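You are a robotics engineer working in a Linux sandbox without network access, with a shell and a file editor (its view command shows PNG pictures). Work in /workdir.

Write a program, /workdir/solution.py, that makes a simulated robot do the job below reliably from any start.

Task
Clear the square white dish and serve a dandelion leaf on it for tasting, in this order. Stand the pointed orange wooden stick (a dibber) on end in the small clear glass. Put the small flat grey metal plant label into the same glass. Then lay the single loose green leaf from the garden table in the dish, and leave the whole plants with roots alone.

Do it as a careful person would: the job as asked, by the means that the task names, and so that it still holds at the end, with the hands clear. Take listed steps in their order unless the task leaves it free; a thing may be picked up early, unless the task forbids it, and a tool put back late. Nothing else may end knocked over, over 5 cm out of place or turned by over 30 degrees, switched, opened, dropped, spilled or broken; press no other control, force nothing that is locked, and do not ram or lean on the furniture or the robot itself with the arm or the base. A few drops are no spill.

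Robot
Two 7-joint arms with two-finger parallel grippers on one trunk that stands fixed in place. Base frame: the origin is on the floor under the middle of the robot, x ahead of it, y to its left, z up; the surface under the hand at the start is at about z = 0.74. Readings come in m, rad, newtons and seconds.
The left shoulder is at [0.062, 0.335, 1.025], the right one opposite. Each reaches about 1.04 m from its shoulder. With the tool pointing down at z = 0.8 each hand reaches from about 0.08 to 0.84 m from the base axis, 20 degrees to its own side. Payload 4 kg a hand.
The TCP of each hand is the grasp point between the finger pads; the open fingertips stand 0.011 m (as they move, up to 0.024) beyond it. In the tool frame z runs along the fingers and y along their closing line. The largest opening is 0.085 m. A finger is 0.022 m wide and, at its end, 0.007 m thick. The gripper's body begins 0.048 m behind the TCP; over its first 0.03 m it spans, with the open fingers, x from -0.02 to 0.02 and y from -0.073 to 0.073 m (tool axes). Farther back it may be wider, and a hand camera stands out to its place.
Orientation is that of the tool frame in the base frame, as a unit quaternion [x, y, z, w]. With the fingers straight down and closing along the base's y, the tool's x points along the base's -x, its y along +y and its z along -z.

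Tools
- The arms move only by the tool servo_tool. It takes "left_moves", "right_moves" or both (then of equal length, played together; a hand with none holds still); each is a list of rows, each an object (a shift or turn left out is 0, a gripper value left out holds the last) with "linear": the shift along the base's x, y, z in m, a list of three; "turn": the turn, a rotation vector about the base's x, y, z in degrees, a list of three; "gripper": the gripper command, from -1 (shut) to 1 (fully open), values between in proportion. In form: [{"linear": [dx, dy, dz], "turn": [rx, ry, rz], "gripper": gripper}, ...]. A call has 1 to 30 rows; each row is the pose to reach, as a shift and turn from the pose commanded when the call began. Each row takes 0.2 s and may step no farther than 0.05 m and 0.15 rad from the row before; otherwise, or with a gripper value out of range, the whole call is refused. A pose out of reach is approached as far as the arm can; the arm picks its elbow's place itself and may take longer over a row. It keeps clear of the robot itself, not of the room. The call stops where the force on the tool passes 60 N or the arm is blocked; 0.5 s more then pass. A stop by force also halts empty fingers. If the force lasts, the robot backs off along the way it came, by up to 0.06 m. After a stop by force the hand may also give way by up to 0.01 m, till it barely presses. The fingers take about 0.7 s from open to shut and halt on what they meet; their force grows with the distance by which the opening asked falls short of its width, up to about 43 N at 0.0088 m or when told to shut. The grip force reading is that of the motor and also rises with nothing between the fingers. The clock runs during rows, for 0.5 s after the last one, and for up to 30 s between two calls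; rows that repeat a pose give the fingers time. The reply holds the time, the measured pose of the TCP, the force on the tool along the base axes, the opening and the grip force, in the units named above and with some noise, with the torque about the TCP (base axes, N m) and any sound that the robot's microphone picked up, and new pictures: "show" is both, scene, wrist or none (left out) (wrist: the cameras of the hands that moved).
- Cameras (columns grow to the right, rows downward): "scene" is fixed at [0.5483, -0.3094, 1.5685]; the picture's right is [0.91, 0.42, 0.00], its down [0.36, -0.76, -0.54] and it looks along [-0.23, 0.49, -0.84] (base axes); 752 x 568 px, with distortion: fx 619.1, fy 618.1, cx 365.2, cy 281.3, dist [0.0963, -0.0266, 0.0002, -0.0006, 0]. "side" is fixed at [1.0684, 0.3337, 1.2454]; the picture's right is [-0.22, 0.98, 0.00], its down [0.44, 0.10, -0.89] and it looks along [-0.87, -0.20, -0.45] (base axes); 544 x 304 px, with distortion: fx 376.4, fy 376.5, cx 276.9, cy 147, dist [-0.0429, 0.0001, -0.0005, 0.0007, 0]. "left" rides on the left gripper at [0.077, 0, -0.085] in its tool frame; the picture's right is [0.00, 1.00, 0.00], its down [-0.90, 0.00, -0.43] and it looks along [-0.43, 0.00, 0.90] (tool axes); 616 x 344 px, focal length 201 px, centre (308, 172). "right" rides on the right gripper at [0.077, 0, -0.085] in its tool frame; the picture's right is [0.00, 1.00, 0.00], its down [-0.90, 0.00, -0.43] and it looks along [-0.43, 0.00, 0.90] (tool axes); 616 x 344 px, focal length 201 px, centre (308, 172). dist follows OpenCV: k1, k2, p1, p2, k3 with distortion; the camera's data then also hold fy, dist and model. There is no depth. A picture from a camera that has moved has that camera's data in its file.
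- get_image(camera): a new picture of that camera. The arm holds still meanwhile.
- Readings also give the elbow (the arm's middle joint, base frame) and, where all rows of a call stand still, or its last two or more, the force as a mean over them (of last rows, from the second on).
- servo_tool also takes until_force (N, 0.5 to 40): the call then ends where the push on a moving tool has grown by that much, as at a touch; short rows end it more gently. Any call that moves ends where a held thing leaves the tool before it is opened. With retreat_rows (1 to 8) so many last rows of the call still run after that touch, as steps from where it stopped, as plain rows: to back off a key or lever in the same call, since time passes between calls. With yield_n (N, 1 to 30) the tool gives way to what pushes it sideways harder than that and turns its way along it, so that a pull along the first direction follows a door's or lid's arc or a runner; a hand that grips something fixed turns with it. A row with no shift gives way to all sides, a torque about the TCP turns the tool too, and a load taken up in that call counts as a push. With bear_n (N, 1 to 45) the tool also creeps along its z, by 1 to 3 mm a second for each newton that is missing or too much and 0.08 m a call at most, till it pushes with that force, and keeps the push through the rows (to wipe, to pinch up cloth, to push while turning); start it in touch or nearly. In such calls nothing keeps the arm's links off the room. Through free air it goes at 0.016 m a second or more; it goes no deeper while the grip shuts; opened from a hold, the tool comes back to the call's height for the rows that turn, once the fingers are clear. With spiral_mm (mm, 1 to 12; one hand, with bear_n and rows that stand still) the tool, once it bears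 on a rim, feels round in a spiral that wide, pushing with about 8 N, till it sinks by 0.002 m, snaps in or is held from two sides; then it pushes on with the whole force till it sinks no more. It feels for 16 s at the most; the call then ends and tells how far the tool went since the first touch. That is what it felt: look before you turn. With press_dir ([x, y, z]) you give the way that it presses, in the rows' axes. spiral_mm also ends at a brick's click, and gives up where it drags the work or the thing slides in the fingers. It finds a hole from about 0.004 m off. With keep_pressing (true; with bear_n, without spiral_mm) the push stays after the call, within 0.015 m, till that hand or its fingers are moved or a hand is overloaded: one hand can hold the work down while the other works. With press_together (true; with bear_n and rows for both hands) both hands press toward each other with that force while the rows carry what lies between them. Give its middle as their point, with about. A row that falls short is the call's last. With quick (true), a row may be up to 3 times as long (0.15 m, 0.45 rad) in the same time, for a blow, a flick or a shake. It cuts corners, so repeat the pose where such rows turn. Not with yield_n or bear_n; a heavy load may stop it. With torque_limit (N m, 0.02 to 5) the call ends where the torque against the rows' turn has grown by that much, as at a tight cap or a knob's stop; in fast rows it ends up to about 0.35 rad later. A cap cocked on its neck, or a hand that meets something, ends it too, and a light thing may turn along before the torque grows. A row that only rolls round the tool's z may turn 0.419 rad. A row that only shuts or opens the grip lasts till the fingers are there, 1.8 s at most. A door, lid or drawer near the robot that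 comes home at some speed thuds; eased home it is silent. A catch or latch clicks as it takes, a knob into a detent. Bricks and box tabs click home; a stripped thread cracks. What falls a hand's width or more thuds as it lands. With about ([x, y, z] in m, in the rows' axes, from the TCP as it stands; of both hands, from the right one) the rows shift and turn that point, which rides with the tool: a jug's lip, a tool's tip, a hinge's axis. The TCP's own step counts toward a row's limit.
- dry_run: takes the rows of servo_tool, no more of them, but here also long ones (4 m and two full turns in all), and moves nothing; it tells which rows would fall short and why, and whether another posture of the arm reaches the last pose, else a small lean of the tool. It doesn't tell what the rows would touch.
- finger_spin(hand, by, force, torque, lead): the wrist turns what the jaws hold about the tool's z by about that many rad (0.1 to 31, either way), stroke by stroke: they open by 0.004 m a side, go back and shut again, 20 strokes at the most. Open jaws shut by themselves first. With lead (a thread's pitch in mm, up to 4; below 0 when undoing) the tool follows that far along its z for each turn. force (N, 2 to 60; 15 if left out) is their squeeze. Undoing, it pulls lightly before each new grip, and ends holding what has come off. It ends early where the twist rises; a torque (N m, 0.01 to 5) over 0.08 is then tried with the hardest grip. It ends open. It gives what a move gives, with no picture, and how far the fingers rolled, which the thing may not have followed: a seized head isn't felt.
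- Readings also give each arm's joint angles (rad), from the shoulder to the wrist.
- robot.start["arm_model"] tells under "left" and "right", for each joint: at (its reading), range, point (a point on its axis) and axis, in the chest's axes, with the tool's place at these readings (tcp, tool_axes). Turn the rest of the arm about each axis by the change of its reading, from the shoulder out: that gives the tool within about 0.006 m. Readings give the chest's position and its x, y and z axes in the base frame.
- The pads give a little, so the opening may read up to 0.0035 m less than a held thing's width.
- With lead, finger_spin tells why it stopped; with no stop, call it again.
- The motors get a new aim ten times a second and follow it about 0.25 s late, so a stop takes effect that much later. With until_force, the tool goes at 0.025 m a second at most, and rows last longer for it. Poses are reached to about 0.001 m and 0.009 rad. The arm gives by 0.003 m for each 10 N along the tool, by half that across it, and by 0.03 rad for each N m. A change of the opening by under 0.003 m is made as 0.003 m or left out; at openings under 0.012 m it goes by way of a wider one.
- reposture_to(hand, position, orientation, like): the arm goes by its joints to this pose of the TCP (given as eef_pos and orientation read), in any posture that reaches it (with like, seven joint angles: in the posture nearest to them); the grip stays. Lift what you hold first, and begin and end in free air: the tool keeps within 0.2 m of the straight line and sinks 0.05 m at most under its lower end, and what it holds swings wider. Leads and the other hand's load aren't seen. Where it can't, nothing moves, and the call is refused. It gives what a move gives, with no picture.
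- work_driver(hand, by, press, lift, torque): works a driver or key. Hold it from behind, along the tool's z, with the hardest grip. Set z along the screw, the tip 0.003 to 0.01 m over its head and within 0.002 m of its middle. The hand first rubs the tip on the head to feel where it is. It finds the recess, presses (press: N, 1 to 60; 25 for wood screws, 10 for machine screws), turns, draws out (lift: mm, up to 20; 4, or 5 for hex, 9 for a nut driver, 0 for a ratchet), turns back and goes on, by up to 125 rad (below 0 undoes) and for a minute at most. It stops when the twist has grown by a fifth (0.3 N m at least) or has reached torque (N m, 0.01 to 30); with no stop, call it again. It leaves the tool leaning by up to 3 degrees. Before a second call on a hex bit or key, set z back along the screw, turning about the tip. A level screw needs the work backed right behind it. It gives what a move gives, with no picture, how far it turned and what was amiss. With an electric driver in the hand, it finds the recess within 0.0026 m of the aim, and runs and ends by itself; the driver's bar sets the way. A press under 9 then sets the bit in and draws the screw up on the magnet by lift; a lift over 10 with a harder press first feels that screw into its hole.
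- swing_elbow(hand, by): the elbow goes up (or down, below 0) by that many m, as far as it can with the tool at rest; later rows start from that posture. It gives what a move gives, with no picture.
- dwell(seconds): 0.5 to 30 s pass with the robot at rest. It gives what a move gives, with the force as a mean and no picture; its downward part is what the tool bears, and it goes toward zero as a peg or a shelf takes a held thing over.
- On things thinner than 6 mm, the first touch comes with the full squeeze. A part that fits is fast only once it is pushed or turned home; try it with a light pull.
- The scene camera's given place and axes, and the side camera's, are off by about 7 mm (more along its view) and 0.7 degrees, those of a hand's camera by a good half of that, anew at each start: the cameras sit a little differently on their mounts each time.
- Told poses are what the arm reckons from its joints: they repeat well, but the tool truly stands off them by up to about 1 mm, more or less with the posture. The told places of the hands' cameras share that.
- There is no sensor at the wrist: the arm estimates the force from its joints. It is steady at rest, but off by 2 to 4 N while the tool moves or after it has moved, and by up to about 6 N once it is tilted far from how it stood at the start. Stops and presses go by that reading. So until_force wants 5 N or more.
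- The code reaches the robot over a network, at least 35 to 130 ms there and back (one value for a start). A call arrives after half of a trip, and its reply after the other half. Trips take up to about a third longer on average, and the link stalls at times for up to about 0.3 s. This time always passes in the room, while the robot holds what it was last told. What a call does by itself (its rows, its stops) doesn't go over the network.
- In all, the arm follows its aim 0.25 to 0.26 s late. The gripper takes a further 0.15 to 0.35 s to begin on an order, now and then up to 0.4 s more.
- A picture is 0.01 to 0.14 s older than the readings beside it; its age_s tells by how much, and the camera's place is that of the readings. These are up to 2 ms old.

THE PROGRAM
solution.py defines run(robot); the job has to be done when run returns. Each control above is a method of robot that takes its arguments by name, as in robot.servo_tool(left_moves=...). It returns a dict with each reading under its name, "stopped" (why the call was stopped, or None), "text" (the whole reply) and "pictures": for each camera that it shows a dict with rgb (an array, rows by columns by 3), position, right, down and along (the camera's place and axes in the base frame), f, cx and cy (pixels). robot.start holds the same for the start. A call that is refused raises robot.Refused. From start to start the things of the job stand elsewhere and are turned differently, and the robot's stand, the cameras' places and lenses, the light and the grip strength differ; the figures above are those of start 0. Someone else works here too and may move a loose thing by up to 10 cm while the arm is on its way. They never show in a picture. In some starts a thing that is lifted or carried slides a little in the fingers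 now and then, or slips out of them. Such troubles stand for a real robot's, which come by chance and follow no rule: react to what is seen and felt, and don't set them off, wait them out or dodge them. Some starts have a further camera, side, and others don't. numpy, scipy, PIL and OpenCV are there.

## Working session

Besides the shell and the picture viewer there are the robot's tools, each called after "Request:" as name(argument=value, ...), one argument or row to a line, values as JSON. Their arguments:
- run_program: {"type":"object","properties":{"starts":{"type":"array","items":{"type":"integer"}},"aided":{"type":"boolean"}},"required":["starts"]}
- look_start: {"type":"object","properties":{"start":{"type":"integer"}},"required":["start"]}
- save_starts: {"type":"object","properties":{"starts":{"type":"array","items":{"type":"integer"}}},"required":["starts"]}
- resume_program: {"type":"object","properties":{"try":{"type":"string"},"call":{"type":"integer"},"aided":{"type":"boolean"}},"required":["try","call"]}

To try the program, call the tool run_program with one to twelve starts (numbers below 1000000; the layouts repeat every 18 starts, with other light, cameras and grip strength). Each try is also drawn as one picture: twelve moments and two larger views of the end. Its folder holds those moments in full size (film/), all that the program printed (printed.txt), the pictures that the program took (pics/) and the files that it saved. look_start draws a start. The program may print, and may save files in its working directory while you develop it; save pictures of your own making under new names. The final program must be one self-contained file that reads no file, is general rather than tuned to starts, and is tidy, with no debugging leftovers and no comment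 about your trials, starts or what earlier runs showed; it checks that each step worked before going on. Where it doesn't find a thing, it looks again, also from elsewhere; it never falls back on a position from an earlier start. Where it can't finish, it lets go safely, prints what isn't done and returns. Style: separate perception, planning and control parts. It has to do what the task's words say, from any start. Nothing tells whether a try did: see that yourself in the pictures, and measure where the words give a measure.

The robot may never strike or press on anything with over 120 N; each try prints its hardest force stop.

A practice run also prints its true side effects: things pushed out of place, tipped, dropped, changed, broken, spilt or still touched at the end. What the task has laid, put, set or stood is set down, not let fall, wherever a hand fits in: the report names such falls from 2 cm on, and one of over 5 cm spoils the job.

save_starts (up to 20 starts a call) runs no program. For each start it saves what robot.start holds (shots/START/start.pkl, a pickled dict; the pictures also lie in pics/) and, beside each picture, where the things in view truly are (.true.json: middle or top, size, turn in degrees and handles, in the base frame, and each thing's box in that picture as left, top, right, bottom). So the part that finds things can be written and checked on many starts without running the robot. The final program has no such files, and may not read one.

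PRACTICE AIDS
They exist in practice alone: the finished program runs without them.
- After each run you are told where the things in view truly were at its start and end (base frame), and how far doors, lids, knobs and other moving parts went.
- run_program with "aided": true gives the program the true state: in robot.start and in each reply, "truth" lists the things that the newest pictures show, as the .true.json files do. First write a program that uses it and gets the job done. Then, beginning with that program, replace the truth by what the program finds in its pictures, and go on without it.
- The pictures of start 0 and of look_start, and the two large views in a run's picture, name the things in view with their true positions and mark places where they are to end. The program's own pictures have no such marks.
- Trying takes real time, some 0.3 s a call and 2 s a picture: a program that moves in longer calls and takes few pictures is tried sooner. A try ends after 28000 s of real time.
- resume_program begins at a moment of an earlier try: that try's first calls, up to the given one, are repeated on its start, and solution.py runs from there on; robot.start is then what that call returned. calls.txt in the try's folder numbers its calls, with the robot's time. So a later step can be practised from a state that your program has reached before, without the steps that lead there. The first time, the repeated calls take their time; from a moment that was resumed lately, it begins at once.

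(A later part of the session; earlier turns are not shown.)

View /workdir/v/end076.png

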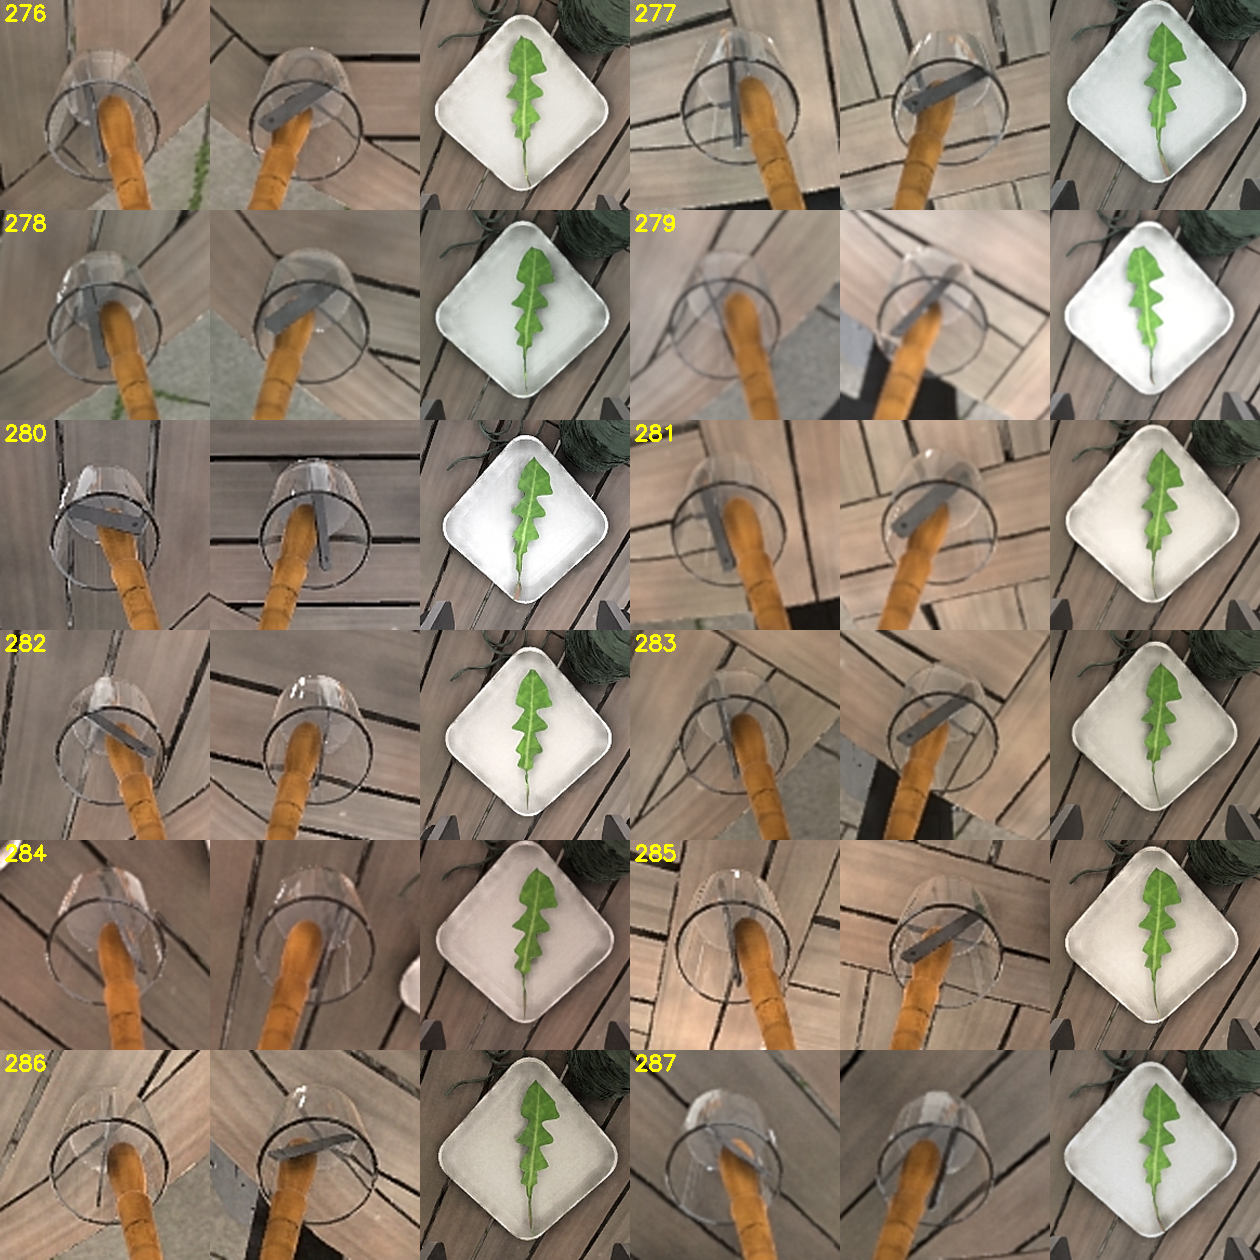

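View /workdir/v/slip076.png

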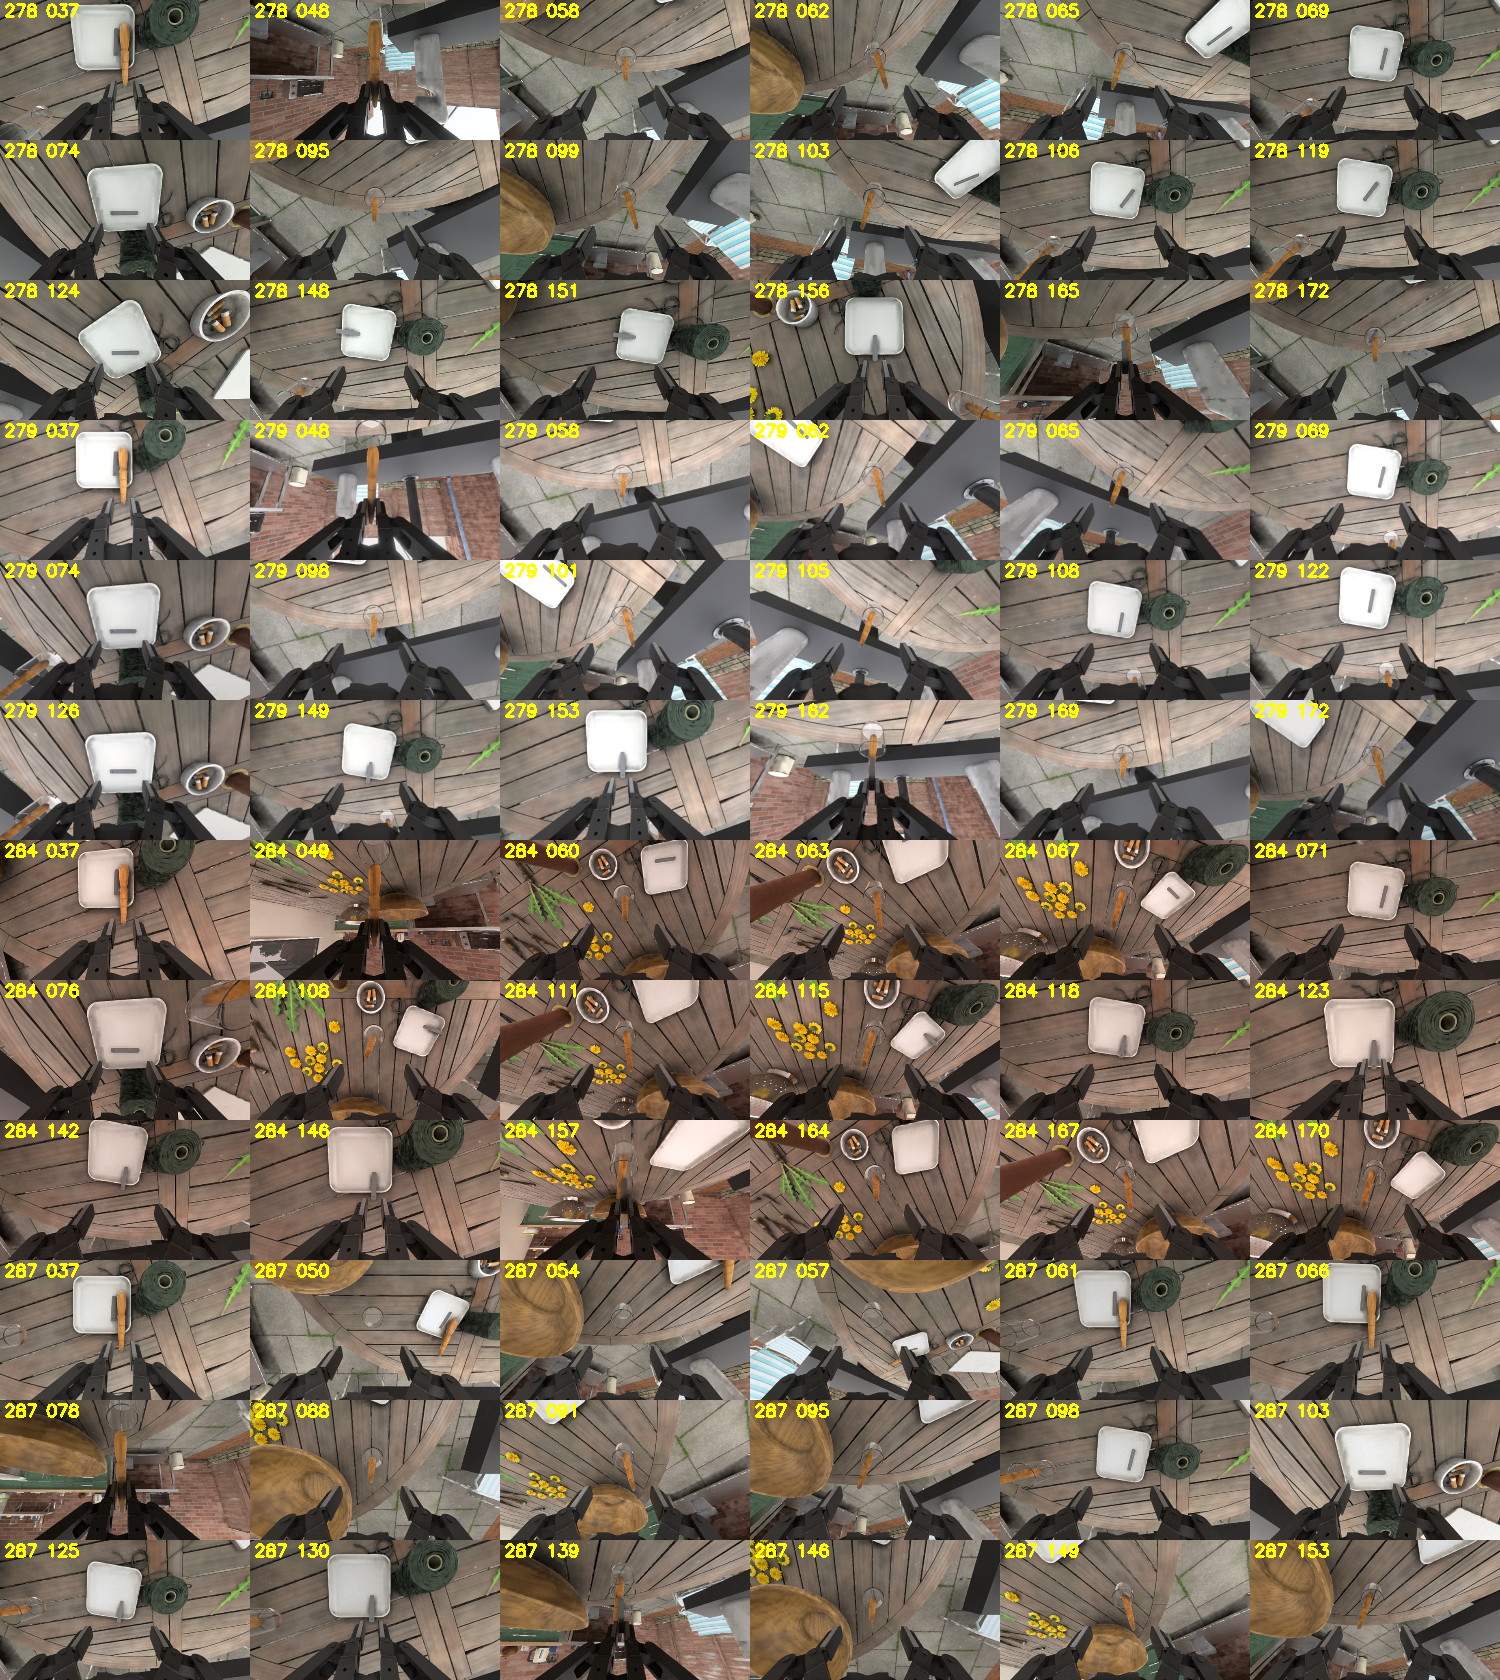

